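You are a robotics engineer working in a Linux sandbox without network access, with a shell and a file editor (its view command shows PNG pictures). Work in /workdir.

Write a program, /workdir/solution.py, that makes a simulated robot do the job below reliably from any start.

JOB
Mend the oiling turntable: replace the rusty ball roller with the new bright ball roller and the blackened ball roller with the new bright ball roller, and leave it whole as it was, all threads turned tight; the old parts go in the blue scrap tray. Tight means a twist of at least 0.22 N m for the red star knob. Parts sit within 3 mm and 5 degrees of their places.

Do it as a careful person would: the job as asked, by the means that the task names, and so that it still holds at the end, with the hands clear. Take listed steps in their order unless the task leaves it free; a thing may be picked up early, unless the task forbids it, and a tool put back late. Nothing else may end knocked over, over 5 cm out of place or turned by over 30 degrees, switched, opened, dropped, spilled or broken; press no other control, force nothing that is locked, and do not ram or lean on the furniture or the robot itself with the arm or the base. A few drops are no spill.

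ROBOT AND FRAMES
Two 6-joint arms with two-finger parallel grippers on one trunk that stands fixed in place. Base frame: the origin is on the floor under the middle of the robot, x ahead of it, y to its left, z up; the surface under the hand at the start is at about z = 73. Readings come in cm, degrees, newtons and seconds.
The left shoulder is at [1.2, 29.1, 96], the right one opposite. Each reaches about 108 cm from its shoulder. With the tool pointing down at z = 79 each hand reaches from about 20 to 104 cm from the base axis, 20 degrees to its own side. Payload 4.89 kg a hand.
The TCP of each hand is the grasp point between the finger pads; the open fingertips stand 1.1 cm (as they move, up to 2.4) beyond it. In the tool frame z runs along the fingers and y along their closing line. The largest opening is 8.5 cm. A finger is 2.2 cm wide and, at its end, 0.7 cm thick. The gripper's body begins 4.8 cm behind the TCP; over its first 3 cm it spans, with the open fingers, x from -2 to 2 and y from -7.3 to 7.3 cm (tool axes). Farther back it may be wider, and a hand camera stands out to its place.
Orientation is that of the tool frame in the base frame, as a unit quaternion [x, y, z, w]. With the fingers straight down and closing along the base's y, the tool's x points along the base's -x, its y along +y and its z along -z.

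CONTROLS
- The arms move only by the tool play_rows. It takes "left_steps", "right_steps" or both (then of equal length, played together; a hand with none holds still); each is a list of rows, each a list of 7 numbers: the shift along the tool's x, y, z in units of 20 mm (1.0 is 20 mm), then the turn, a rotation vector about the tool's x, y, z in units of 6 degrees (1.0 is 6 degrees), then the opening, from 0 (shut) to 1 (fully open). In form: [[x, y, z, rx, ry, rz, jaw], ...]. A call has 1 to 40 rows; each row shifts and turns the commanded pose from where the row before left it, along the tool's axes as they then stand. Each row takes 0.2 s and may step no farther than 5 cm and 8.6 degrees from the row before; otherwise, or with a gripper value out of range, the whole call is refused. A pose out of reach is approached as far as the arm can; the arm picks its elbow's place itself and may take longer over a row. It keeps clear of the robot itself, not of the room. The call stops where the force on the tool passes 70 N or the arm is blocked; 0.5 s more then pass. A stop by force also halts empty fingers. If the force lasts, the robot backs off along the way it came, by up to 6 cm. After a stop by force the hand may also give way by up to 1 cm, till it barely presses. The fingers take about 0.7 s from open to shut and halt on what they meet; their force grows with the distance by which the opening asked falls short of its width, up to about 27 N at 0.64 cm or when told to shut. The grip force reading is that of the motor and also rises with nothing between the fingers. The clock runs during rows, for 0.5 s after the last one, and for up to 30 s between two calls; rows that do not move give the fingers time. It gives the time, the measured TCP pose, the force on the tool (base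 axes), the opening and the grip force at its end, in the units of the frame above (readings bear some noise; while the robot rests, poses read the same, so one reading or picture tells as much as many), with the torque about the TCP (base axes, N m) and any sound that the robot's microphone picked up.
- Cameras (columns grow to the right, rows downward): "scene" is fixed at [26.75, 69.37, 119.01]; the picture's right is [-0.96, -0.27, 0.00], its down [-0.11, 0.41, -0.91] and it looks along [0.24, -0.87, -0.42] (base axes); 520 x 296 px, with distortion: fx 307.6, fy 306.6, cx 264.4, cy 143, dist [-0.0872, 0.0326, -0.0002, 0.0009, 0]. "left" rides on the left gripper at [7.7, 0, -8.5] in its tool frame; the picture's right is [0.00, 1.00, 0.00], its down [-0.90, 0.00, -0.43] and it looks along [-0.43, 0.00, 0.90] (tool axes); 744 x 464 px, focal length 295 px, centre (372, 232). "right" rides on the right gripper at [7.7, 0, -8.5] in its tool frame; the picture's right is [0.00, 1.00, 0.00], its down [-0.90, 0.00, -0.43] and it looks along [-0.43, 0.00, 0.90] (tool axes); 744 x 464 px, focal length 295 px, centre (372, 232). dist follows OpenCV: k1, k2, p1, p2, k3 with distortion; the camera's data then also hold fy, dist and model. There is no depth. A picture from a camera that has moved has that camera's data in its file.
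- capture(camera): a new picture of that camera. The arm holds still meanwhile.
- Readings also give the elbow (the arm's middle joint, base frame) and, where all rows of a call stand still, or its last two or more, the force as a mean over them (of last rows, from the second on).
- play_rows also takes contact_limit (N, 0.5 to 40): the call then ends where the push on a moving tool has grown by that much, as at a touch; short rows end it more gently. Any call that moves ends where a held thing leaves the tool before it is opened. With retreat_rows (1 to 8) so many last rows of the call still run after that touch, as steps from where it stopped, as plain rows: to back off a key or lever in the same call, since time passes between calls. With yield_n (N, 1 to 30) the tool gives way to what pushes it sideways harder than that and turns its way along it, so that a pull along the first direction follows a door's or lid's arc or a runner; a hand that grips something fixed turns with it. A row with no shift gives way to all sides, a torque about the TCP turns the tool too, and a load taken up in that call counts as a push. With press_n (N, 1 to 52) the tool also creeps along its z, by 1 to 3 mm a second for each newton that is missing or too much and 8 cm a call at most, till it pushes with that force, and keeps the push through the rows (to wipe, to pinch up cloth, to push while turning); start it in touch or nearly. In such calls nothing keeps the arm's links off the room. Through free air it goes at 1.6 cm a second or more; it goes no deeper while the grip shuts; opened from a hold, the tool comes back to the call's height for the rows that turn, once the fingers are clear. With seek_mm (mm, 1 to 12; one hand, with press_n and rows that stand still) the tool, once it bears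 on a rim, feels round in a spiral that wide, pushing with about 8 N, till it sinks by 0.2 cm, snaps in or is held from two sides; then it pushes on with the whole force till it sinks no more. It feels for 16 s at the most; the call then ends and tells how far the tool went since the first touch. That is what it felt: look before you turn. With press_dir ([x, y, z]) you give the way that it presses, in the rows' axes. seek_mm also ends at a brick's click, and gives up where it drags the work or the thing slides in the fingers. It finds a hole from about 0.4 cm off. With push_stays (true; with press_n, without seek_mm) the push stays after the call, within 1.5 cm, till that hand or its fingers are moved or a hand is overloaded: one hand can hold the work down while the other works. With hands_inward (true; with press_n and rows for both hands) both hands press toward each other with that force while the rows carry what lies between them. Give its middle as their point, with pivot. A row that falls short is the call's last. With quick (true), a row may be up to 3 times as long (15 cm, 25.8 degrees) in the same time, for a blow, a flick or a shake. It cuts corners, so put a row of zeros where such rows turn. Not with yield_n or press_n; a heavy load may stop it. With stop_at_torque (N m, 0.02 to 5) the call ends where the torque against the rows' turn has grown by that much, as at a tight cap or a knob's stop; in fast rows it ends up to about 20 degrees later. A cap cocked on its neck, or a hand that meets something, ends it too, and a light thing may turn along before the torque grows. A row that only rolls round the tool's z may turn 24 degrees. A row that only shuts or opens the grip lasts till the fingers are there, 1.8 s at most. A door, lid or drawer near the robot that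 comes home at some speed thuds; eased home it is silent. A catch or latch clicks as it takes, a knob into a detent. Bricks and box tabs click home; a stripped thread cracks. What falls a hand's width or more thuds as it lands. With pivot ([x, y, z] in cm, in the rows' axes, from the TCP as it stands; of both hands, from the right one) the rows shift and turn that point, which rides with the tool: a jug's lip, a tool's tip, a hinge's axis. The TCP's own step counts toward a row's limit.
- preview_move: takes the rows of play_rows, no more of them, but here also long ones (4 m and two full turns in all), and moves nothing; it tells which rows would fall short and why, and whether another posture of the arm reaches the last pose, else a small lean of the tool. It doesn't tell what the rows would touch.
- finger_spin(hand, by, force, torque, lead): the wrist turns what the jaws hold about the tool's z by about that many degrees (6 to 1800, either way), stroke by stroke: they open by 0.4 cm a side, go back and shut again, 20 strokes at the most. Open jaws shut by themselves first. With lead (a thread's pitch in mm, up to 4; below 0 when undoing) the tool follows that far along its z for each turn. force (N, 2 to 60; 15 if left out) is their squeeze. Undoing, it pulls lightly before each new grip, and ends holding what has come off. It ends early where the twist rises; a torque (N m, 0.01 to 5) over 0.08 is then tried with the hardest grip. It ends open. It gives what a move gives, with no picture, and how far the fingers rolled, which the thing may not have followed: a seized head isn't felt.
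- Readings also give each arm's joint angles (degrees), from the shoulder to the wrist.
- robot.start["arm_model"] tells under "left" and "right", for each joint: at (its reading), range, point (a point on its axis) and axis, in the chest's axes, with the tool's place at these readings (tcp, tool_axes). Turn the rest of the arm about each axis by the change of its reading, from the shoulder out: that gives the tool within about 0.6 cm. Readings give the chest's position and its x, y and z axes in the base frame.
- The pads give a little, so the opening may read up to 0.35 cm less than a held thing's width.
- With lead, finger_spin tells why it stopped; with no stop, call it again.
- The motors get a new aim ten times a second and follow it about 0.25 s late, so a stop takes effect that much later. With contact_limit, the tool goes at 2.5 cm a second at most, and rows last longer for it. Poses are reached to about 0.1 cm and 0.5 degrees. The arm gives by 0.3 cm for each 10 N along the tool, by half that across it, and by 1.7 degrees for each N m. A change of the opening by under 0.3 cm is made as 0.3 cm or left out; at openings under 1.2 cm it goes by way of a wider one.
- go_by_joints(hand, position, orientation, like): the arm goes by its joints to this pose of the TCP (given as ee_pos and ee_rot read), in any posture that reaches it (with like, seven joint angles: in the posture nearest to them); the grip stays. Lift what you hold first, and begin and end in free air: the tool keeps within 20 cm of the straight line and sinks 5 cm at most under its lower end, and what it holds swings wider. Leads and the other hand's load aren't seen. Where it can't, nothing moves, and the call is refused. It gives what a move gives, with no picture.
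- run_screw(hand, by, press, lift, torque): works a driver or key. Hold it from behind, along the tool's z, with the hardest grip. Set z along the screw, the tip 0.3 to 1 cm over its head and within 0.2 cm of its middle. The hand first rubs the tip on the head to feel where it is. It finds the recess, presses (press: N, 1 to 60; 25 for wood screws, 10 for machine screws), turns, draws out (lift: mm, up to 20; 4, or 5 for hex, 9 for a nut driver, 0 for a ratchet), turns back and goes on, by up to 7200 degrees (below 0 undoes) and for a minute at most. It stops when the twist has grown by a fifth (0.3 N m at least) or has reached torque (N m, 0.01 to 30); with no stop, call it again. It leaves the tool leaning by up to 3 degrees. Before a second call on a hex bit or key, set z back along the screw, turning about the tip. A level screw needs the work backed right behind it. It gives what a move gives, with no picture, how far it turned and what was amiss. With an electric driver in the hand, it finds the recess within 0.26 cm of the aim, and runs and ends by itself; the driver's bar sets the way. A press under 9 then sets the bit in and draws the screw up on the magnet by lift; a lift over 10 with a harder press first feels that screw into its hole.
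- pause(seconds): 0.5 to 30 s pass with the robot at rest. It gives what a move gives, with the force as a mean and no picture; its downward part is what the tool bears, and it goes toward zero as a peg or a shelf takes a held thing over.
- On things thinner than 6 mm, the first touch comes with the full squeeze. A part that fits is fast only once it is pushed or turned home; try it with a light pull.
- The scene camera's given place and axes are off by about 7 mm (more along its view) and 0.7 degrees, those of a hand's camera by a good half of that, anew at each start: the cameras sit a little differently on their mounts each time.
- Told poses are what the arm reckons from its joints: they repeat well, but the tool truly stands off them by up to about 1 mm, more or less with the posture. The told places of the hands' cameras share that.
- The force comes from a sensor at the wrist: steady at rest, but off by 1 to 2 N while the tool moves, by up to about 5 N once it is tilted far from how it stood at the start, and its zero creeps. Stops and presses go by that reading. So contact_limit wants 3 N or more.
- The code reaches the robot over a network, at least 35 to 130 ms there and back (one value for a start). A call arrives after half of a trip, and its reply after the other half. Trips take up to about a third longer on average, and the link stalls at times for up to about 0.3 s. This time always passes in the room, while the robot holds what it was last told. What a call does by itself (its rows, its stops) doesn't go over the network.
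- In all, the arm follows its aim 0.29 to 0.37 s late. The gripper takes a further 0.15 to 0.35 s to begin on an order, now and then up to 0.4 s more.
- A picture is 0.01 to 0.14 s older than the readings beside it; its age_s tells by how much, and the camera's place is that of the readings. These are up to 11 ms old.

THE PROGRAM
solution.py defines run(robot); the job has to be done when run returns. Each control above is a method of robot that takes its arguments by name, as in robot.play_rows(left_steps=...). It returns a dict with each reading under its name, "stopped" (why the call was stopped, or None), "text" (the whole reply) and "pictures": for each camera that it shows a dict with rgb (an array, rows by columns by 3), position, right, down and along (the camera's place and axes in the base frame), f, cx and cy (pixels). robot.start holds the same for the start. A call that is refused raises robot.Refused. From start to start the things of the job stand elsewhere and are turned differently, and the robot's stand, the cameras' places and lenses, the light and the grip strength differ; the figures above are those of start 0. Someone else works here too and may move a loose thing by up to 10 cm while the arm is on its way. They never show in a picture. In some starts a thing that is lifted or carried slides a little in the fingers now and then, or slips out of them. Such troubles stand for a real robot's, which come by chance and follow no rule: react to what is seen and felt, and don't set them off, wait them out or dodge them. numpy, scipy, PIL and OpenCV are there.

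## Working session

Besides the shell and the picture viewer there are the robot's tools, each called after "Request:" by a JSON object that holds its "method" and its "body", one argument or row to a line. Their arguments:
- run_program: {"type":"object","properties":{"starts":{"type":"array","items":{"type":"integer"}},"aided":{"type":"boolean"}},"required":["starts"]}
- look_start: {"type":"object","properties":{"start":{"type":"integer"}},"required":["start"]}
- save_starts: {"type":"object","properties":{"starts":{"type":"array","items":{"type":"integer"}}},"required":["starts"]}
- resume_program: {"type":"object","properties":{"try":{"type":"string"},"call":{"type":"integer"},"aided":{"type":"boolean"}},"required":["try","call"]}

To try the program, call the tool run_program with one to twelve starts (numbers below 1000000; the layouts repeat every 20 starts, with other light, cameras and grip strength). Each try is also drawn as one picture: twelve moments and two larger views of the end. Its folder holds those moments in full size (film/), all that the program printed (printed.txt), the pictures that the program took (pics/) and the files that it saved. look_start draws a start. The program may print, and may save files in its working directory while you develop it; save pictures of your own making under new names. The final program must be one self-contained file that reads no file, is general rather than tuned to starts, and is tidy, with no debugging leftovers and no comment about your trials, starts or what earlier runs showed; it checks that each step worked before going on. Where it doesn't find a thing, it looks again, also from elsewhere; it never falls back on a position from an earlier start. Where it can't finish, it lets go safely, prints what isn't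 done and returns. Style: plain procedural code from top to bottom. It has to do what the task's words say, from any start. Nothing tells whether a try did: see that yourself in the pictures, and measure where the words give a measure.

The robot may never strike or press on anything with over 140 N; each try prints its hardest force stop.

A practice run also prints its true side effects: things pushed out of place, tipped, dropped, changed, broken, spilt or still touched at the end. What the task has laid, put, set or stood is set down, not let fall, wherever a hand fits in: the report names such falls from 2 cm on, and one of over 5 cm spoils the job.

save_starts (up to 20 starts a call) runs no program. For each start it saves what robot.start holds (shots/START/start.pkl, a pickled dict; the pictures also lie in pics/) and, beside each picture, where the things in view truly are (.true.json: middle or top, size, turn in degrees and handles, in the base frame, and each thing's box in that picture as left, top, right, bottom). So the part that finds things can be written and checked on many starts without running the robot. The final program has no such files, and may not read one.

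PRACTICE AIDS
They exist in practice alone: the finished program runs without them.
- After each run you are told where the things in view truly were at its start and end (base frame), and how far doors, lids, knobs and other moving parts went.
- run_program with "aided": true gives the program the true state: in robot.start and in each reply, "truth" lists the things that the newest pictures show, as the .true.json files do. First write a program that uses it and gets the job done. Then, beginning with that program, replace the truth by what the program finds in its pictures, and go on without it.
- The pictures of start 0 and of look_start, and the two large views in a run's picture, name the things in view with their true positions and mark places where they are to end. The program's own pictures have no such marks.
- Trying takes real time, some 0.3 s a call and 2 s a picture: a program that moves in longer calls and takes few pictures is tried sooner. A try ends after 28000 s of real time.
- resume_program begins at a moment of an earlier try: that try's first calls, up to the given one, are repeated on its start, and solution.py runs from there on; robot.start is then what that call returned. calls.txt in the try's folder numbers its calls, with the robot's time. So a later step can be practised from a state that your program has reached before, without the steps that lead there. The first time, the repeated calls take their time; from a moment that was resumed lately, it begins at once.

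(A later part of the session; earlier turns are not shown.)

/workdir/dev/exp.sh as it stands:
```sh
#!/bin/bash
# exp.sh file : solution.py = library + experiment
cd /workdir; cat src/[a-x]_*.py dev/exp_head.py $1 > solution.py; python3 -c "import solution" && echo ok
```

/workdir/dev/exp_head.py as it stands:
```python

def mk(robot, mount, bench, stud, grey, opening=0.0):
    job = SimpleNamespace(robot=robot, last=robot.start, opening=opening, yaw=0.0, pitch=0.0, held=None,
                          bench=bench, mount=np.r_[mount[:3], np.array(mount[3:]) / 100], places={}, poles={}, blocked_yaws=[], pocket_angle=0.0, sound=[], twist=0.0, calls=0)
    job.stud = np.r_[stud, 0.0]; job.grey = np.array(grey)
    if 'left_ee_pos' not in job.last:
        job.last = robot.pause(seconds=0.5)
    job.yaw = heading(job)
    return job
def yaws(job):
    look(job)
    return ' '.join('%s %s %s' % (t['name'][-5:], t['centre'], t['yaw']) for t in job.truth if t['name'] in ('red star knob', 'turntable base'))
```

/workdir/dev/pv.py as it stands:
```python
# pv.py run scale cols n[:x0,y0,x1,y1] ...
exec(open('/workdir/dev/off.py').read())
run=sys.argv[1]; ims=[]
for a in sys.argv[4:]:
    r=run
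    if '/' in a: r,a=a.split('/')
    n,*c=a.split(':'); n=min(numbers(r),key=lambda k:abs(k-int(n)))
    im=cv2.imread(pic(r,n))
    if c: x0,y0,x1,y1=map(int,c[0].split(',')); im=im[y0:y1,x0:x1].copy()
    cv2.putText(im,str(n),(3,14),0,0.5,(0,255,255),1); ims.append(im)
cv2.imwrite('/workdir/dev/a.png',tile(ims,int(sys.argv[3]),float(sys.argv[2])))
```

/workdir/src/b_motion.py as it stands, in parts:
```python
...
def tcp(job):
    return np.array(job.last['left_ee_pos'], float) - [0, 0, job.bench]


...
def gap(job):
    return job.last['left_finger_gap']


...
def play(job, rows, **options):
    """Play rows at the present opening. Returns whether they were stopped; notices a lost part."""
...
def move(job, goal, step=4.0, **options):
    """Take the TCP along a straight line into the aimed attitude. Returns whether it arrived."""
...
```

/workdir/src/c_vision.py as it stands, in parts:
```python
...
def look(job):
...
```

Request:
{"method": "resume_program", "body": {
  "try": "024_start74",
  "call": 189,
  "aided": true
}}

```text
start 74: the program ran to its end; ended at 312 s after 24 calls; force stops 0; side effects: turn disc is still touched; picture: runs/025_start74/film.png
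truly, at the start (base frame, cm): turntable base middle [43.3, -5.2, 77.6], turned -88.0 degrees; bright ball roller middle [26.7, -27.8, 75.0], turned -78.0 degrees; bright ball roller middle [36.2, -24.6, 74.4], turned -70.0 degrees; turntable disc middle [43.3, -5.2, 80.8], turned -88.0 degrees; wide washer middle [43.3, -5.2, 81.1], turned -88.0 degrees; red star knob middle [43.3, -5.2, 82.4], turned -88.0 degrees; turntable leaflet middle [66.0, -4.0, 86.3], turned -89.0 degrees; yellow duster middle [52.0, -46.4, 75.8], its own corners [[49.4, -43.5, 73.9], [52.6, -54.3, 73.7], [51.2, -43.4, 78.1], [53.3, -37.4, 76.5]], 18% lying open; finishing box leaflet middle [74.4, -54.5, 86.3], turned -90.0 degrees; blue scrap tray middle [36.1, 18.9, 74.5], turned -73.0 degrees; wax brush middle [33.5, -39.5, 78.3], turned -90.0 degrees
truly, at the end (base frame, cm): turntable base middle [43.3, -5.2, 77.6], turned -88.0 degrees; bright ball roller middle [26.7, -27.8, 75.0], turned -78.0 degrees; bright ball roller middle [41.4, -11.7, 75.9], turned -88.0 degrees; bright ball roller middle [36.2, -24.6, 74.4], turned -70.0 degrees; bright ball roller middle [48.7, -1.0, 75.9], turned -88.0 degrees; bright ball roller middle [41.0, 1.2, 75.9], turned -88.0 degrees; turntable disc middle [49.8, 24.7, 76.5], turned -87.0 degrees; brass bush middle [49.9, 24.7, 75.6], turned -87.0 degrees; wide washer middle [29.9, -16.8, 73.2], turned -62.0 degrees; red star knob middle [46.8, -22.4, 74.0], turned -105.0 degrees; rusty ball roller middle [36.5, -5.4, 75.9], turned -88.0 degrees; blackened ball roller middle [49.0, -9.0, 75.9], turned -88.0 degrees; turn scrap top [36.1, 18.9, 73.4], turned -73.0 degrees; blue scrap tray middle [36.1, 18.9, 74.5], turned -73.0 degrees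; folded green t-shirt middle [66.8, 48.6, 75.9], turned -89.0 degrees; folded green t-shirt middle [68.5, 49.1, 73.9], turned -91.0 degrees
start [50.03 25.18 17.72] [-0.5, 0.1, -4.3] [-0.03, -0.08, 0.0] 
hang [50.02 25.14  8.43] [0.0, 0.2, -3.4] [-0.03, -0.01, 0.0] 
hang [49.95 25.18  7.65] [0.4, -0.5, -3.3] [0.06, 0.06, 0.01] 
touch 3.66 [50.   25.17  7.12] [0.2, 0.0, -3.1] [-0.1, 0.02, 0.01] stopped in row 4 (left hand): the force on the tool changed 
deeper [49.98 25.16  7.07] [0.2, 0.0, -2.6] [0.01, -0.01, -0.01] 
  r [10.         -7.14285714  0.        ] [-0.2  0.5  0.7]
hang [49.7  25.5   7.63] [0.3, -0.2, -3.8] [0.03, 0.03, -0.01] 
touch 3.83 [49.74 25.51  7.29] [0.2, 0.1, -3.5] [-0.02, 0.02, -0.01] stopped in row 3 (left hand): the force on the tool changed 
deeper [49.74 25.5   7.25] [0.7, 0.0, -2.0] [0.09, 0.08, 0.0] 
  r [-2.77777778  3.33333333  0.        ] [0.4 0.2 1.8]
hang [49.93 25.15  7.75] [-0.1, 1.0, -3.2] [-0.14, -0.01, -0.01] 
touch 3.56 [49.97 25.11  7.02] [0.4, 0.2, -3.8] [-0.09, 0.06, 0.01] stopped in row 5 (left hand): the force on the tool changed 
deeper [49.96 25.11  6.97] [-0.3, 0.4, -2.7] [-0.01, -0.06, 0.0] 
  r [10. 26.  0.] [-0.2 -0.6  0.5]
hang [49.77 24.71  7.66] [0.1, 0.7, -3.8] [-0.1, 0.01, -0.01] 
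touch 0.08 [49.85 24.74  3.54] [0.2, 0.4, -2.9] [-0.05, 0.01, -0.01] stopped in row 17 (left hand): the force on the tool changed
```

```bash
cd /workdir; grep -E "#24[3-9]|#25[0-9]|#26[0-9]|#27[0-9]|#28[0-9]|#290" runs/024_start64/log.txt | cut -c1-260; sed -n '249,262p' runs/024_start64/calls.txt; grep -E "mount|grey" runs/024_start64/log.txt | cut -c1-200; python3 dev/pv.py 024_start64 1 2 246 251 255 260 262 264
```

```text
 348.5 #246    spot first new roller [ 36.17 -36.63   0.  ] score 0.8
 348.5 #246 FOUND first new roller [ 36.24 -36.61  -0.09]  T [36.2, -36.7, 74.4] y-95.0 t0
 348.5 #247 attitude first new roller -50.0 0.0 room 2.46
 355.3 #251    measure (1.4, 2.22) [ 36.2  -36.63  -0.09] moved [-0.04 -0.01 -0.  ] score 0.85 share 0.91
 359.3 #254 closed first new roller p [ 36.24 -36.59   3.63] F [0.4, -0.4, 0.2] Tz 0.01 gap 2.8 gf 43.0 J7 9.6 
 359.3 #255 HOLD first new roller score 0.73 fixed [-0.06  0.05  0.  ] 0.79 loose [-0.1  -0.    0.07] -1.1 0.8 offset [-0.04  0.    3.72] T [7.1  5.09 2.99] t0 
 361.4 #256 STOP stopped in row 6 (left hand): the held thing left the tool; the commanded pose is now the measured one p [ 36.22 -36.62  10.96] F [0.1, -0.5, 0.1] Tz -0.01 gap 0.0 gf 35.3 J7 9.8 stopped in row 6 (left hand): the held thing left the tool; the 
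 361.4 #256 MISHAP the first new roller left the fingers p [ 36.22 -36.62  10.96] F [0.1, -0.5, 0.1] Tz -0.01 gap 0.0 gf 35.3 J7 9.8 stopped in row 6 (left hand): the held thing left the tool; the comman
 368.6 #263    spot first new roller [ 37.74 -38.62   0.6 ] score 0.04
 368.6 #263    rough [(0.04, [36.0, -39.7, 5.5])]
 372.2 #267    spot first new roller [ 38.78 -44.98   8.  ] score 0.33
 376.4 #271    spot first new roller [ 38.54 -44.82   8.3 ] score 0.28
 376.4 #271    rough [(0.16, [39.2, -45.0, 1.5])]
 380.5 #276    pose 0.12 [ 38.04 -46.28   1.5 ] [ 0.11  0.75 -0.65]
 380.5 #276    rough [(0.2, [31.3, -48.1, 1.5]), (0.19, [48.5, -25.7, 1.3]), (0.0, [23.6, -27.1, 1.4]), (0.14, [42.4, -46.9, 1.0])]
 393.6 #281    spot first new roller [ 32.57 -49.15   0.88] score 0.29
 393.6 #281    rough [(0.21, [31.1, -47.8, 1.4])]
 397.7 #286    pose 0.19 [ 31.2  -47.97   1.45] [ 0.44  0.67 -0.6 ]
 397.7 #286 FOUND first new roller [ 31.2  -47.97  -0.26] [ 0.44  0.67 -0.6 ] T [35.6, -27.9, 75.0] y-80.0 t0
 397.7 #287 attitude first new roller 56.53 -45.0 room 0.25
 407.6 #290 MISHAP a finger met something beside the first new roller p [ 32.87 -45.52   6.76] F [3.3, -0.6, 2.7] Tz -0.29 gap 4.35 gf 0.0 J7 118.0 stopped in row 21 (left hand): the force on the tool changed by as muc
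249 351.2 s play_rows
250 355.3 s play_rows
251 355.3 s capture
252 356.5 s play_rows
253 358.0 s play_rows
254 359.3 s play_rows
255 359.3 s capture
256 361.4 s play_rows
257 362.7 s play_rows
258 364.0 s play_rows
259 365.3 s play_rows
260 367.1 s play_rows
261 367.1 s capture
262 368.6 s play_rows
  23.5 #20 turntable [ 54.6 -24.8   0. ] 0.34 grey [ 5.15 -0.03 -0.  ]
  41.9 #40 mount [0.17 0.07 0.43] [0.03 0.6  0.72] stud [ 54.62 -24.4    0.  ] disc [0.   0.01] bench 73.0 share 0.9 T [54.6, -24.4, 77.6] y-82.0 t0
  54.2 #46 mount [0.17 0.06 0.44] [0.03 0.6  0.72] stud [ 54.62 -24.4    0.  ] disc [0.   0.01] bench 72.99 share 0.9 T [54.6, -24.4, 77.6] y-82.0 t0
 196.3 #131 undone p [ 54.69 -24.42  11.77] F [0.6, -1.0, 0.0] Tz 0.03 gap 3.96 gf 40.7 J7 -161.4 stopped in row 2 (left hand): the torque grew by the amount asked; the
```

View /workdir/dev/a.png

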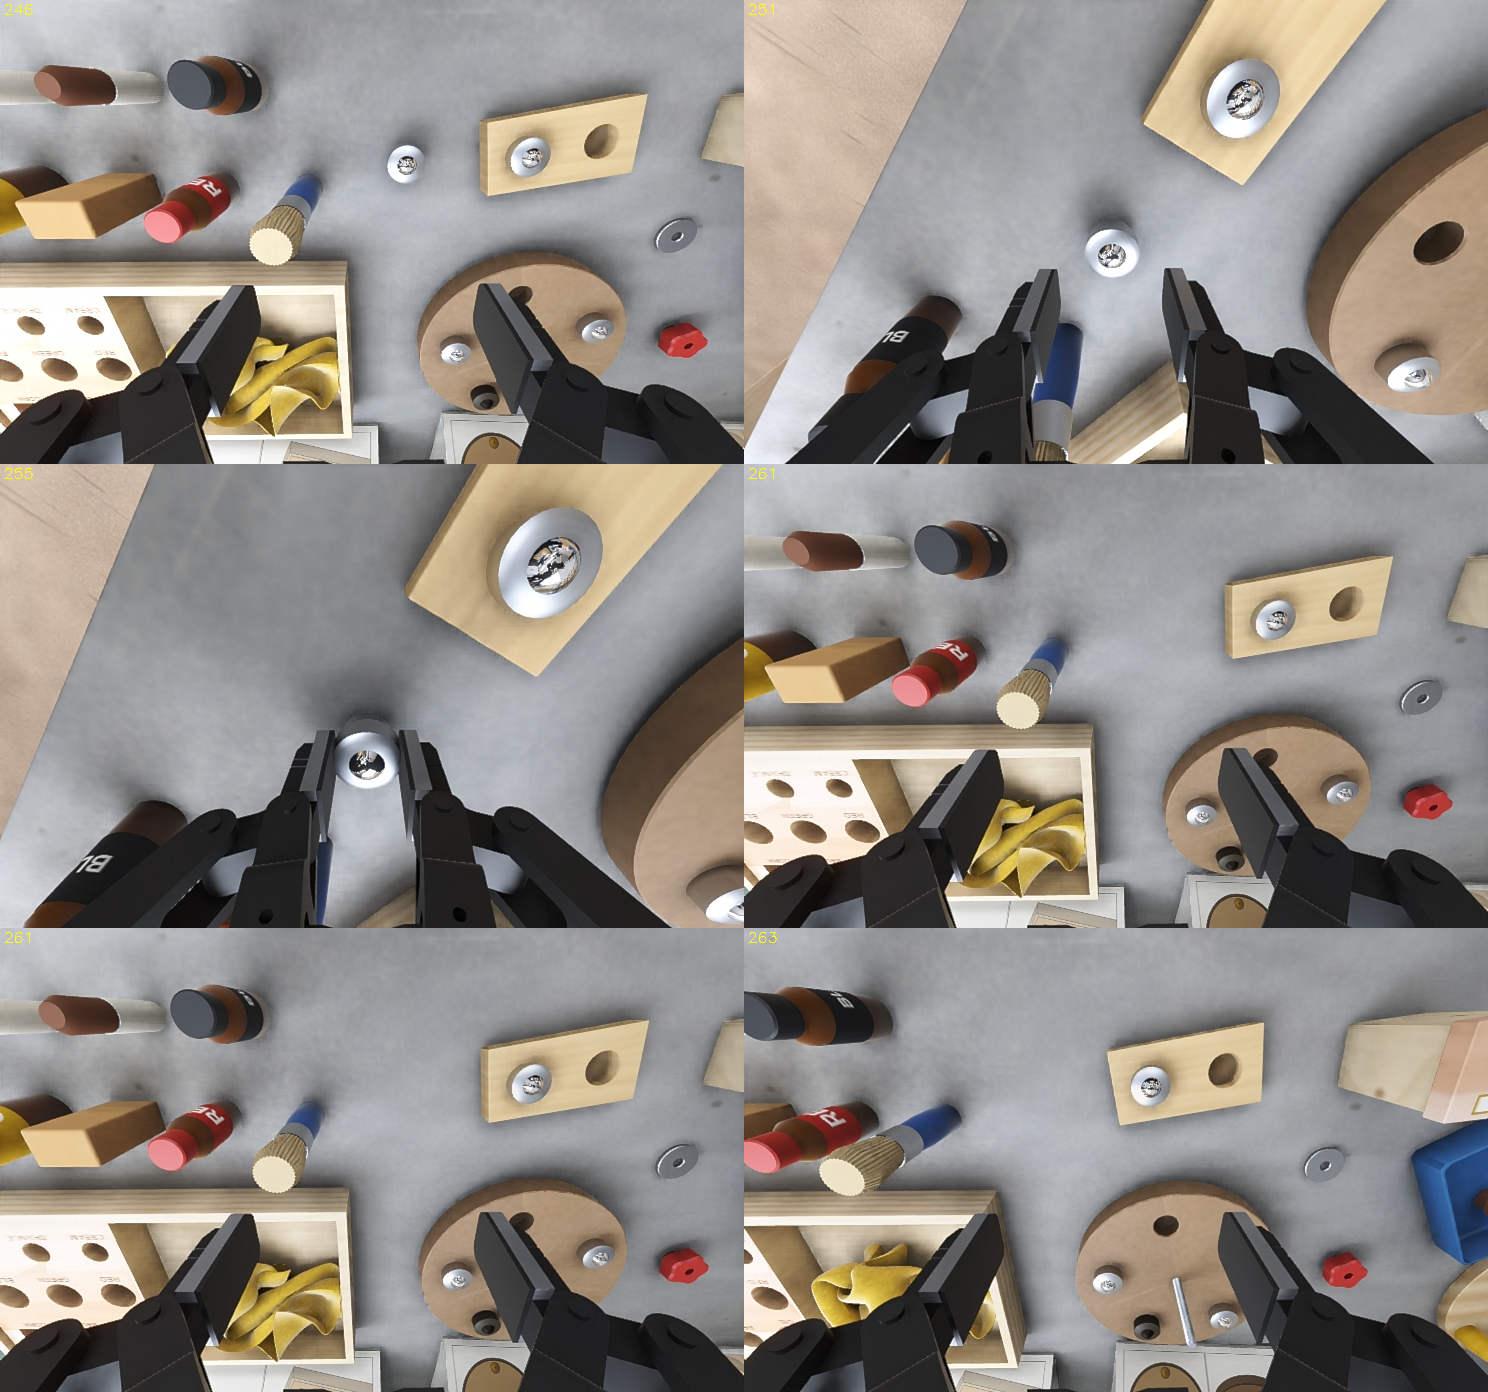

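```bash
cd /workdir; cat > dev/x2.py <<'E'
OPEN = 2.45
def run(robot):
    job = mk(robot, [0.17,0.06,0.44,0.03,0.6,0.72], 72.99, [54.6,-24.4], [5.15,-0.03,0], 4.38)
    def rep(w): print(w, job.last['clock'], tcp(job).round(2), gap(job), job.last['left_gripper_force'], (job.last['stopped'] or '')[:60], [l for l in job.last['text'].split('\n') if 'microphone' in l or 'sound' in l])
    def see():
        look(job); print('   ', [(t['centre'], t.get('tilt')) for t in job.truth if 'bright' in t['name'] and t['centre'][0] < 45])
    job.opening = OPEN
    play(job, [np.zeros(6)]); rep('closed'); see()
    move(job, np.r_[tcp(job)[:2], 16], 1.5); rep('lift'); see()
    for k in range(3):
        play(job, [np.zeros(6)]); rep('wait'); see()
E
bash dev/exp.sh dev/x2.py
```

```text
ok
```

Request:
{"method": "resume_program", "body": {
  "try": "024_start64",
  "call": 253,
  "aided": true
}}

```text
start 64: the program ran to its end; ended at 365 s after 10 calls; force stops 0; side effects: none; picture: runs/026_start64/film.png
truly, at the start (base frame, cm): turntable base middle [54.6, -24.4, 77.6], turned -82.0 degrees; bright ball roller middle [36.2, -36.7, 74.4], turned -95.0 degrees; bright ball roller middle [35.6, -27.9, 75.0], turned -80.0 degrees; turntable disc middle [54.6, -24.4, 80.8], turned -82.0 degrees; brass bush middle [54.6, -24.4, 78.3], turned -82.0 degrees; wide washer middle [54.6, -24.4, 81.1], turned -82.0 degrees; red star knob middle [54.6, -24.4, 82.4], turned -82.0 degrees; turn scrap top [44.6, 3.3, 73.4], turned -146.0 degrees; wax brush middle [38.5, -44.5, 78.3], turned -90.0 degrees; yellow duster middle [57.0, -51.4, 75.8], its own corners [[54.4, -48.5, 73.9], [57.6, -59.3, 73.7], [56.2, -48.4, 78.1], [58.3, -42.4, 76.5]],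 18% lying open; red stain bottle middle [38.5, -51.7, 77.0], turned -90.0 degrees; cork block middle [38.5, -58.9, 76.5], turned -90.0 degrees; turntable leaflet middle [78.6, -10.1, 86.3], turned -94.0 degrees; black stain bottle middle [31.0, -48.1, 77.0], turned -90.0 degrees; blue scrap tray middle [44.6, 3.3, 74.5], turned -146.0 degrees; yellow oil bottle middle [38.5, -66.1, 77.8], turned -90.0 degrees
truly, at the end (base frame, cm): turntable base middle [54.6, -24.4, 77.6], turned -78.0 degrees; bright ball roller middle [38.6, -34.2, 74.4], turned -62.0 degrees; bright ball roller middle [53.9, -31.2, 75.9], turned -78.0 degrees; bright ball roller middle [35.6, -27.9, 75.0], turned -80.0 degrees; bright ball roller middle [59.1, -19.4, 75.9], turned -78.0 degrees; bright ball roller middle [51.1, -18.5, 75.9], turned -78.0 degrees; turntable disc middle [59.6, 16.8, 76.5], turned -78.0 degrees; brass bush middle [59.6, 16.7, 75.6], turned -78.0 degrees; wide washer middle [43.1, -11.6, 73.2], turned 125.0 degrees; red star knob middle [54.8, -6.8, 74.0], turned -98.0 degrees; rusty ball roller middle [46.5, 4.6, 74.8], turned -48.0 degrees; blackened ball roller middle [60.8, -27.2, 75.9], turned -78.0 degrees; turn scrap top [44.7, 3.3, 73.4], turned -146.0 degrees; wax brush middle [38.5, -44.5, 78.3], turned -90.0 degrees; black stain bottle middle [31.0, -48.1, 77.0], turned -90.0 degrees; spare roller holder middle [35.1, -25.1, 73.9], turned -80.0 degrees
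closed 359.3 [ 36.25 -36.59   3.62] 2.8 16.3  []
    [([36.2, -36.7, 74.4], 0), ([35.6, -27.9, 75.0], 0)]
lift 361.6 [ 36.2  -36.62  15.09] 2.52 0.0 stopped in row 9 (left hand): the held thing left the tool;  []
    [([38.6, -34.2, 74.4], 75), ([35.6, -27.9, 75.0], 0)]
wait 362.6 [ 36.19 -36.62  15.08] 2.52 0.0  []
    [([38.6, -34.2, 74.4], 75), ([35.6, -27.9, 75.0], 0)]
wait 363.5 [ 36.19 -36.62  15.08] 2.52 0.1  []
    [([38.6, -34.2, 74.4], 75), ([35.6, -27.9, 75.0], 0)]
wait 364.5 [ 36.19 -36.62  15.08] 2.52 0.1  []
    [([38.6, -34.2, 74.4], 75), ([35.6, -27.9, 75.0], 0)]
```

```bash
cd /workdir; grep -h "SLID" runs/0[12]*/log.txt | cut -c1-220 | head -40; cat > dev/x2.py <<'E'
OPEN = 0
def run(robot):
    job = mk(robot, [0.17,0.06,0.44,0.03,0.6,0.72], 72.99, [54.6,-24.4], [5.15,-0.03,0], 4.38)
    def rep(w): print(w, job.last['clock'], tcp(job).round(2), gap(job), job.last['left_gripper_force'], (job.last['stopped'] or '')[:60], [l for l in job.last['text'].split('\n') if 'microphone' in l or 'sound' in l])
    def see():
        look(job); print('   ', [(t['centre'], t.get('tilt')) for t in job.truth if 'bright' in t['name'] and t['centre'][0] < 45])
    move(job, np.r_[tcp(job)[:2], 2.55])
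    job.opening = OPEN
    play(job, [np.zeros(6)]); rep('closed'); see()
    for h in (4.5, 6.5, 8.5, 10.5, 12.5, 15):
        move(job, np.r_[tcp(job)[:2], h], 1.5); rep('lift'); see()
    for k in range(2):
        play(job, [np.zeros(6)]); rep('wait'); see()
E
bash dev/exp.sh dev/x2.py
```

```text
 335.9 #241 HOLD rusty roller score 0.64 fixed [0.2  0.01 0.  ] 0.74 loose [-0.01 -0.   -0.01] -0.43 0.86 offset [-0.06 -0.01  4.1 ] T [-0.04 -0.03  3.99] t0 SLID
 354.8 #276 HOLD blackened roller score 0.52 fixed [ 0.4   0.34 -0.  ] 0.38 loose [ 0.12  0.02 -0.27] -0.6 0.36 offset [-0.26 -0.23  4.68] T [0.75 0.1  3.17] t15 SLID
 261.9 #194 HOLD rusty roller score 0.73 fixed [0.09 0.01 0.  ] 0.89 loose [-0.01  0.   -0.  ] -0.24 0.9 offset [0.02 0.01 3.87] T [0.05 0.06 3.73] t0 SLID
 294.7 #199 HOLD rusty roller score 0.69 fixed [ 0.22  0.01 -0.  ] 0.68 loose [-0.12 -0.    0.08] -1.53 0.92 offset [0.   0.01 4.03] T - SLID
 431.8 #302 HOLD blackened roller score 0.6 fixed [ 0.29 -0.   -0.  ] 0.51 loose [-0.04 -0.    0.03] -0.58 0.86 offset [ 0.01 -0.01  4.13] T [ 0.06 -0.    4.01] t0 SLID
ok
```

Request:
{"method": "resume_program", "body": {
  "try": "024_start64",
  "call": 253,
  "aided": true
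}}

```text
start 64: the program ran to its end; ended at 370 s after 19 calls; force stops 0; side effects: turn roller1 is still touched; picture: runs/027_start64/film.png
truly, at the start (base frame, cm): turntable base middle [54.6, -24.4, 77.6], turned -82.0 degrees; bright ball roller middle [36.2, -36.7, 74.4], turned -95.0 degrees; bright ball roller middle [35.6, -27.9, 75.0], turned -80.0 degrees; turntable disc middle [54.6, -24.4, 80.8], turned -82.0 degrees; brass bush middle [54.6, -24.4, 78.3], turned -82.0 degrees; wide washer middle [54.6, -24.4, 81.1], turned -82.0 degrees; red star knob middle [54.6, -24.4, 82.4], turned -82.0 degrees; turn scrap top [44.6, 3.3, 73.4], turned -146.0 degrees; wax brush middle [38.5, -44.5, 78.3], turned -90.0 degrees; yellow duster middle [57.0, -51.4, 75.8], its own corners [[54.4, -48.5, 73.9], [57.6, -59.3, 73.7], [56.2, -48.4, 78.1], [58.3, -42.4, 76.5]], 18% lying open; red stain bottle middle [38.5, -51.7, 77.0], turned -90.0 degrees; cork block middle [38.5, -58.9, 76.5], turned -90.0 degrees; turntable leaflet middle [78.6, -10.1, 86.3], turned -94.0 degrees; black stain bottle middle [31.0, -48.1, 77.0], turned -90.0 degrees; blue scrap tray middle [44.6, 3.3, 74.5], turned -146.0 degrees; yellow oil bottle middle [38.5, -66.1, 77.8], turned -90.0 degrees
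truly, at the end (base frame, cm): turntable base middle [54.6, -24.4, 77.6], turned -78.0 degrees; bright ball roller middle [36.1, -36.6, 86.8], turned -95.0 degrees; bright ball roller middle [53.9, -31.2, 75.9], turned -78.0 degrees; bright ball roller middle [35.6, -27.9, 75.0], turned -80.0 degrees; bright ball roller middle [59.1, -19.4, 75.9], turned -78.0 degrees; bright ball roller middle [51.1, -18.5, 75.9], turned -78.0 degrees; turntable disc middle [59.6, 16.8, 76.5], turned -78.0 degrees; brass bush middle [59.6, 16.7, 75.6], turned -78.0 degrees; wide washer middle [43.1, -11.6, 73.2], turned 125.0 degrees; red star knob middle [54.8, -6.8, 74.0], turned -98.0 degrees; rusty ball roller middle [46.5, 4.6, 74.8], turned -48.0 degrees; blackened ball roller middle [60.8, -27.2, 75.9], turned -78.0 degrees; turn scrap top [44.7, 3.3, 73.4], turned -146.0 degrees; wax brush middle [38.5, -44.5, 78.3], turned -90.0 degrees; black stain bottle middle [31.0, -48.1, 77.0], turned -90.0 degrees; spare roller holder middle [35.1, -25.1, 73.9], turned -80.0 degrees
closed 360.6 [ 36.23 -36.64   2.59] 2.76 43.1  []
    [([36.2, -36.6, 74.4], 0), ([35.6, -27.9, 75.0], 0)]
lift 361.8 [ 36.23 -36.62   4.48] 2.76 42.7  []
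    [([36.2, -36.7, 76.3], 1), ([35.6, -27.9, 75.0], 0)]
lift 363.1 [ 36.21 -36.59   6.51] 2.76 42.6  []
    [([36.2, -36.6, 78.4], 1), ([35.6, -27.9, 75.0], 0)]
lift 364.3 [ 36.2  -36.59   8.46] 2.76 43.0  []
    [([36.1, -36.6, 80.3], 0), ([35.6, -27.9, 75.0], 0)]
lift 365.6 [ 36.21 -36.58  10.53] 2.76 43.1  []
    [([36.1, -36.6, 82.4], 1), ([35.6, -27.9, 75.0], 0)]
lift 366.8 [ 36.17 -36.55  12.44] 2.76 43.2  []
    [([36.1, -36.6, 84.3], 0), ([35.6, -27.9, 75.0], 0)]
lift 368.2 [ 36.18 -36.59  15.  ] 2.76 42.6  []
    [([36.1, -36.6, 86.8], 1), ([35.6, -27.9, 75.0], 0)]
wait 369.1 [ 36.17 -36.59  14.98] 2.76 42.3  []
    [([36.1, -36.6, 86.8], 1), ([35.6, -27.9, 75.0], 0)]
wait 370.1 [ 36.17 -36.59  14.99] 2.76 43.1  []
    [([36.1, -36.6, 86.8], 1), ([35.6, -27.9, 75.0], 0)]
```

```bash
cd /workdir; cat > dev/x2.py <<'E'
OPEN = 0
def run(robot):
    job = mk(robot, [0.17,0.06,0.44,0.03,0.6,0.72], 72.99, [54.6,-24.4], [5.15,-0.03,0], 4.38)
    def rep(w): print(w, job.last['clock'], tcp(job).round(2), gap(job), job.last['left_gripper_force'], (job.last['stopped'] or '')[:60], [l for l in job.last['text'].split('\n') if 'microphone' in l or 'sound' in l])
    def see():
        look(job); print('   ', [(t['centre'], t.get('tilt')) for t in job.truth if 'bright' in t['name'] and t['centre'][0] < 45])
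    move(job, np.r_[tcp(job)[:2], 2.55])
    job.opening = OPEN
    play(job, [np.zeros(6)]); rep('closed'); see()
    move(job, np.r_[tcp(job)[:2], 16], 1.5); rep('lift'); see()
    for k in range(2):
        play(job, [np.zeros(6)]); rep('wait'); see()
E
bash dev/exp.sh dev/x2.py
```

```text
ok
```

Request:
{"method": "resume_program", "body": {
  "try": "024_start64",
  "call": 253,
  "aided": true
}}

```text
start 64: the program ran to its end; ended at 365 s after 9 calls; force stops 0; side effects: turn roller1 is still touched; picture: runs/028_start64/film.png
truly, at the start (base frame, cm): turntable base middle [54.6, -24.4, 77.6], turned -82.0 degrees; bright ball roller middle [36.2, -36.7, 74.4], turned -95.0 degrees; bright ball roller middle [35.6, -27.9, 75.0], turned -80.0 degrees; turntable disc middle [54.6, -24.4, 80.8], turned -82.0 degrees; brass bush middle [54.6, -24.4, 78.3], turned -82.0 degrees; wide washer middle [54.6, -24.4, 81.1], turned -82.0 degrees; red star knob middle [54.6, -24.4, 82.4], turned -82.0 degrees; turn scrap top [44.6, 3.3, 73.4], turned -146.0 degrees; wax brush middle [38.5, -44.5, 78.3], turned -90.0 degrees; yellow duster middle [57.0, -51.4, 75.8], its own corners [[54.4, -48.5, 73.9], [57.6, -59.3, 73.7], [56.2, -48.4, 78.1], [58.3, -42.4, 76.5]], 18% lying open; red stain bottle middle [38.5, -51.7, 77.0], turned -90.0 degrees; cork block middle [38.5, -58.9, 76.5], turned -90.0 degrees; turntable leaflet middle [78.6, -10.1, 86.3], turned -94.0 degrees; black stain bottle middle [31.0, -48.1, 77.0], turned -90.0 degrees; blue scrap tray middle [44.6, 3.3, 74.5], turned -146.0 degrees; yellow oil bottle middle [38.5, -66.1, 77.8], turned -90.0 degrees
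truly, at the end (base frame, cm): turntable base middle [54.6, -24.4, 77.6], turned -78.0 degrees; bright ball roller middle [36.1, -36.6, 87.8], turned -95.0 degrees; bright ball roller middle [53.9, -31.2, 75.9], turned -78.0 degrees; bright ball roller middle [35.6, -27.9, 75.0], turned -80.0 degrees; bright ball roller middle [59.1, -19.4, 75.9], turned -78.0 degrees; bright ball roller middle [51.1, -18.5, 75.9], turned -78.0 degrees; turntable disc middle [59.6, 16.8, 76.5], turned -78.0 degrees; brass bush middle [59.6, 16.7, 75.6], turned -78.0 degrees; wide washer middle [43.1, -11.6, 73.2], turned 125.0 degrees; red star knob middle [54.8, -6.8, 74.0], turned -98.0 degrees; rusty ball roller middle [46.5, 4.6, 74.8], turned -48.0 degrees; blackened ball roller middle [60.8, -27.2, 75.9], turned -78.0 degrees; turn scrap top [44.7, 3.3, 73.4], turned -146.0 degrees; wax brush middle [38.5, -44.5, 78.3], turned -90.0 degrees; black stain bottle middle [31.0, -48.1, 77.0], turned -90.0 degrees; spare roller holder middle [35.1, -25.1, 73.9], turned -80.0 degrees
closed 360.6 [ 36.23 -36.64   2.59] 2.76 43.1  []
    [([36.2, -36.6, 74.4], 0), ([35.6, -27.9, 75.0], 0)]
lift 363.4 [ 36.19 -36.58  15.98] 2.76 42.7  []
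    [([36.1, -36.6, 87.8], 0), ([35.6, -27.9, 75.0], 0)]
wait 364.3 [ 36.19 -36.59  16.  ] 2.76 42.6  []
    [([36.1, -36.6, 87.8], 0), ([35.6, -27.9, 75.0], 0)]
wait 365.3 [ 36.19 -36.59  16.  ] 2.76 42.9  []
    [([36.1, -36.6, 87.8], 0), ([35.6, -27.9, 75.0], 0)]
```

```bash
cd /workdir; sed -i 's/tcp(job)\[:2\], 2.55\]/tcp(job)[:2], 3.6]/; s/^    job.opening = OPEN/    play(job, [np.zeros(6)]) if job.last["clock"] < 358.9 else None\n    job.opening = OPEN/' dev/x2.py; bash dev/exp.sh dev/x2.py
```

```text
ok
```

Request:
{"method": "resume_program", "body": {
  "try": "024_start64",
  "call": 253,
  "aided": true
}}

```text
start 64: the program ran to its end; ended at 365 s after 9 calls; force stops 0; side effects: none; picture: runs/029_start64/film.png
truly, at the start (base frame, cm): turntable base middle [54.6, -24.4, 77.6], turned -82.0 degrees; bright ball roller middle [36.2, -36.7, 74.4], turned -95.0 degrees; bright ball roller middle [35.6, -27.9, 75.0], turned -80.0 degrees; turntable disc middle [54.6, -24.4, 80.8], turned -82.0 degrees; brass bush middle [54.6, -24.4, 78.3], turned -82.0 degrees; wide washer middle [54.6, -24.4, 81.1], turned -82.0 degrees; red star knob middle [54.6, -24.4, 82.4], turned -82.0 degrees; turn scrap top [44.6, 3.3, 73.4], turned -146.0 degrees; wax brush middle [38.5, -44.5, 78.3], turned -90.0 degrees; yellow duster middle [57.0, -51.4, 75.8], its own corners [[54.4, -48.5, 73.9], [57.6, -59.3, 73.7], [56.2, -48.4, 78.1], [58.3, -42.4, 76.5]], 18% lying open; red stain bottle middle [38.5, -51.7, 77.0], turned -90.0 degrees; cork block middle [38.5, -58.9, 76.5], turned -90.0 degrees; turntable leaflet middle [78.6, -10.1, 86.3], turned -94.0 degrees; black stain bottle middle [31.0, -48.1, 77.0], turned -90.0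 degrees; blue scrap tray middle [44.6, 3.3, 74.5], turned -146.0 degrees; yellow oil bottle middle [38.5, -66.1, 77.8], turned -90.0 degrees
truly, at the end (base frame, cm): turntable base middle [54.6, -24.4, 77.6], turned -78.0 degrees; bright ball roller middle [36.9, -36.1, 74.4], turned -64.0 degrees; bright ball roller middle [53.9, -31.2, 75.9], turned -78.0 degrees; bright ball roller middle [35.6, -27.9, 75.0], turned -80.0 degrees; bright ball roller middle [59.1, -19.4, 75.9], turned -78.0 degrees; bright ball roller middle [51.1, -18.5, 75.9], turned -78.0 degrees; turntable disc middle [59.6, 16.8, 76.5], turned -78.0 degrees; brass bush middle [59.6, 16.7, 75.6], turned -78.0 degrees; wide washer middle [43.1, -11.6, 73.2], turned 125.0 degrees; red star knob middle [54.8, -6.8, 74.0], turned -98.0 degrees; rusty ball roller middle [46.5, 4.6, 74.8], turned -48.0 degrees; blackened ball roller middle [60.8, -27.2, 75.9], turned -78.0 degrees; turn scrap top [44.7, 3.3, 73.4], turned -146.0 degrees; wax brush middle [38.5, -44.5, 78.3], turned -90.0 degrees; black stain bottle middle [31.0, -48.1, 77.0], turned -90.0 degrees; spare roller holder middle [35.1, -25.1, 73.9], turned -80.0 degrees
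closed 360.9 [ 36.24 -36.58   3.63] 2.8 43.1  []
    [([36.2, -36.6, 74.4], 0), ([35.6, -27.9, 75.0], 0)]
lift 363.2 [ 36.21 -36.6   14.98] 0.0 35.2 stopped in row 9 (left hand): the held thing left the tool;  []
    [([36.9, -36.1, 74.4], 75), ([35.6, -27.9, 75.0], 0)]
wait 364.2 [ 36.21 -36.61  14.96] 0.0 34.4  []
    [([36.9, -36.1, 74.4], 75), ([35.6, -27.9, 75.0], 0)]
wait 365.2 [ 36.21 -36.61  14.96] 0.0 34.7  []
    [([36.9, -36.1, 74.4], 75), ([35.6, -27.9, 75.0], 0)]
```

```bash
cd /workdir; grep -H -A1 "   pose" runs/01[7-9]*/log.txt runs/02[0-4]*/log.txt | grep -v "^--" | sed 's/runs\///; s/\/log.txt//' | cut -c1-190 | head -90; cat dev/cases.py | head -40
```

```text
023_start50: 445.0 #324    pose 0.23 [48.24 -9.72  3.65] [-0.24 -0.41  0.88]
023_start50- 445.0 #324 FOUND first new roller [48.24 -9.72  1.94] [-0.24 -0.41  0.88] T [48.2, -9.6, 76.6] y-54.0 t29
024_start64: 380.5 #276    pose 0.12 [ 38.04 -46.28   1.5 ] [ 0.11  0.75 -0.65]
024_start64- 380.5 #276    rough [(0.2, [31.3, -48.1, 1.5]), (0.19, [48.5, -25.7, 1.3]), (0.0, [23.6, -27.1, 1.4]), (0.14, [42.4, -46.9, 1.0])]
024_start64: 397.7 #286    pose 0.19 [ 31.2  -47.97   1.45] [ 0.44  0.67 -0.6 ]
024_start64- 397.7 #286 FOUND first new roller [ 31.2  -47.97  -0.26] [ 0.44  0.67 -0.6 ] T [35.6, -27.9, 75.0] y-80.0 t0
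024_start64: 419.4 #302    pose 0.19 [ 31.18 -47.74   1.63] [ 0.44  0.75 -0.49]
024_start64- 419.4 #302 FOUND first new roller [ 31.18 -47.74  -0.08] [ 0.44  0.75 -0.49] T [35.6, -27.9, 75.0] y-80.0 t0
024_start64: 482.5 #342    pose 0.2 [ 61.24 -11.63   1.5 ] [-0.72  0.69 -0.07]
024_start64- 482.5 #342 FOUND first new roller [ 61.24 -11.63  -0.21] [-0.72  0.69 -0.07] T [59.1, -19.4, 75.9] y-78.0 t0
import glob,re,sys,pickle
import numpy as np
nums=lambda s:np.array([float(x) for x in s.replace(',',' ').split()])
cases=[]
for f in sorted(glob.glob('/workdir/runs/01[89]_start*/log.txt')+glob.glob('/workdir/runs/02*_start*/log.txt')):
    for l in open(f):
        m=re.search(r'#(\d+) FOUND (.*roller) \[(.*?)\] (?:\[(.*?)\])? ?T \[(.*?)\] y\S+ t(\d+)',l)
        if m and (m.group(4) or int(m.group(6))>3):
            foot=nums(m.group(3)); pole=nums(m.group(4)) if m.group(4) else np.array([0,0,1.]); T=nums(m.group(5))-[0,0,73]; t=int(m.group(6))
            c=foot+[0,0,1.71]-0.31*pole; tilt=np.degrees(np.arccos(np.clip(pole[2],-1,1)))
            cases.append((f.split('/')[-2],int(m.group(1)),m.group(2),T,t,c,tilt))
pickle.dump(cases,open('/workdir/dev/cases.pkl','wb'))
bad=[c for c in cases if np.linalg.norm((c[3]-c[5])[:2])>0.35 or abs(c[4]-c[6])>18 or abs(c[3][2]-c[5][2])>0.45]
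print(len(cases),'bad',len(bad), 'tilts',np.unique([round(c[4]/15)*15 for c in cases],return_counts=True))
for c in bad: print(c[0],c[1],c[2][:6],c[3],c[4],(c[5]-c[3]).round(1),round(c[6]))
```

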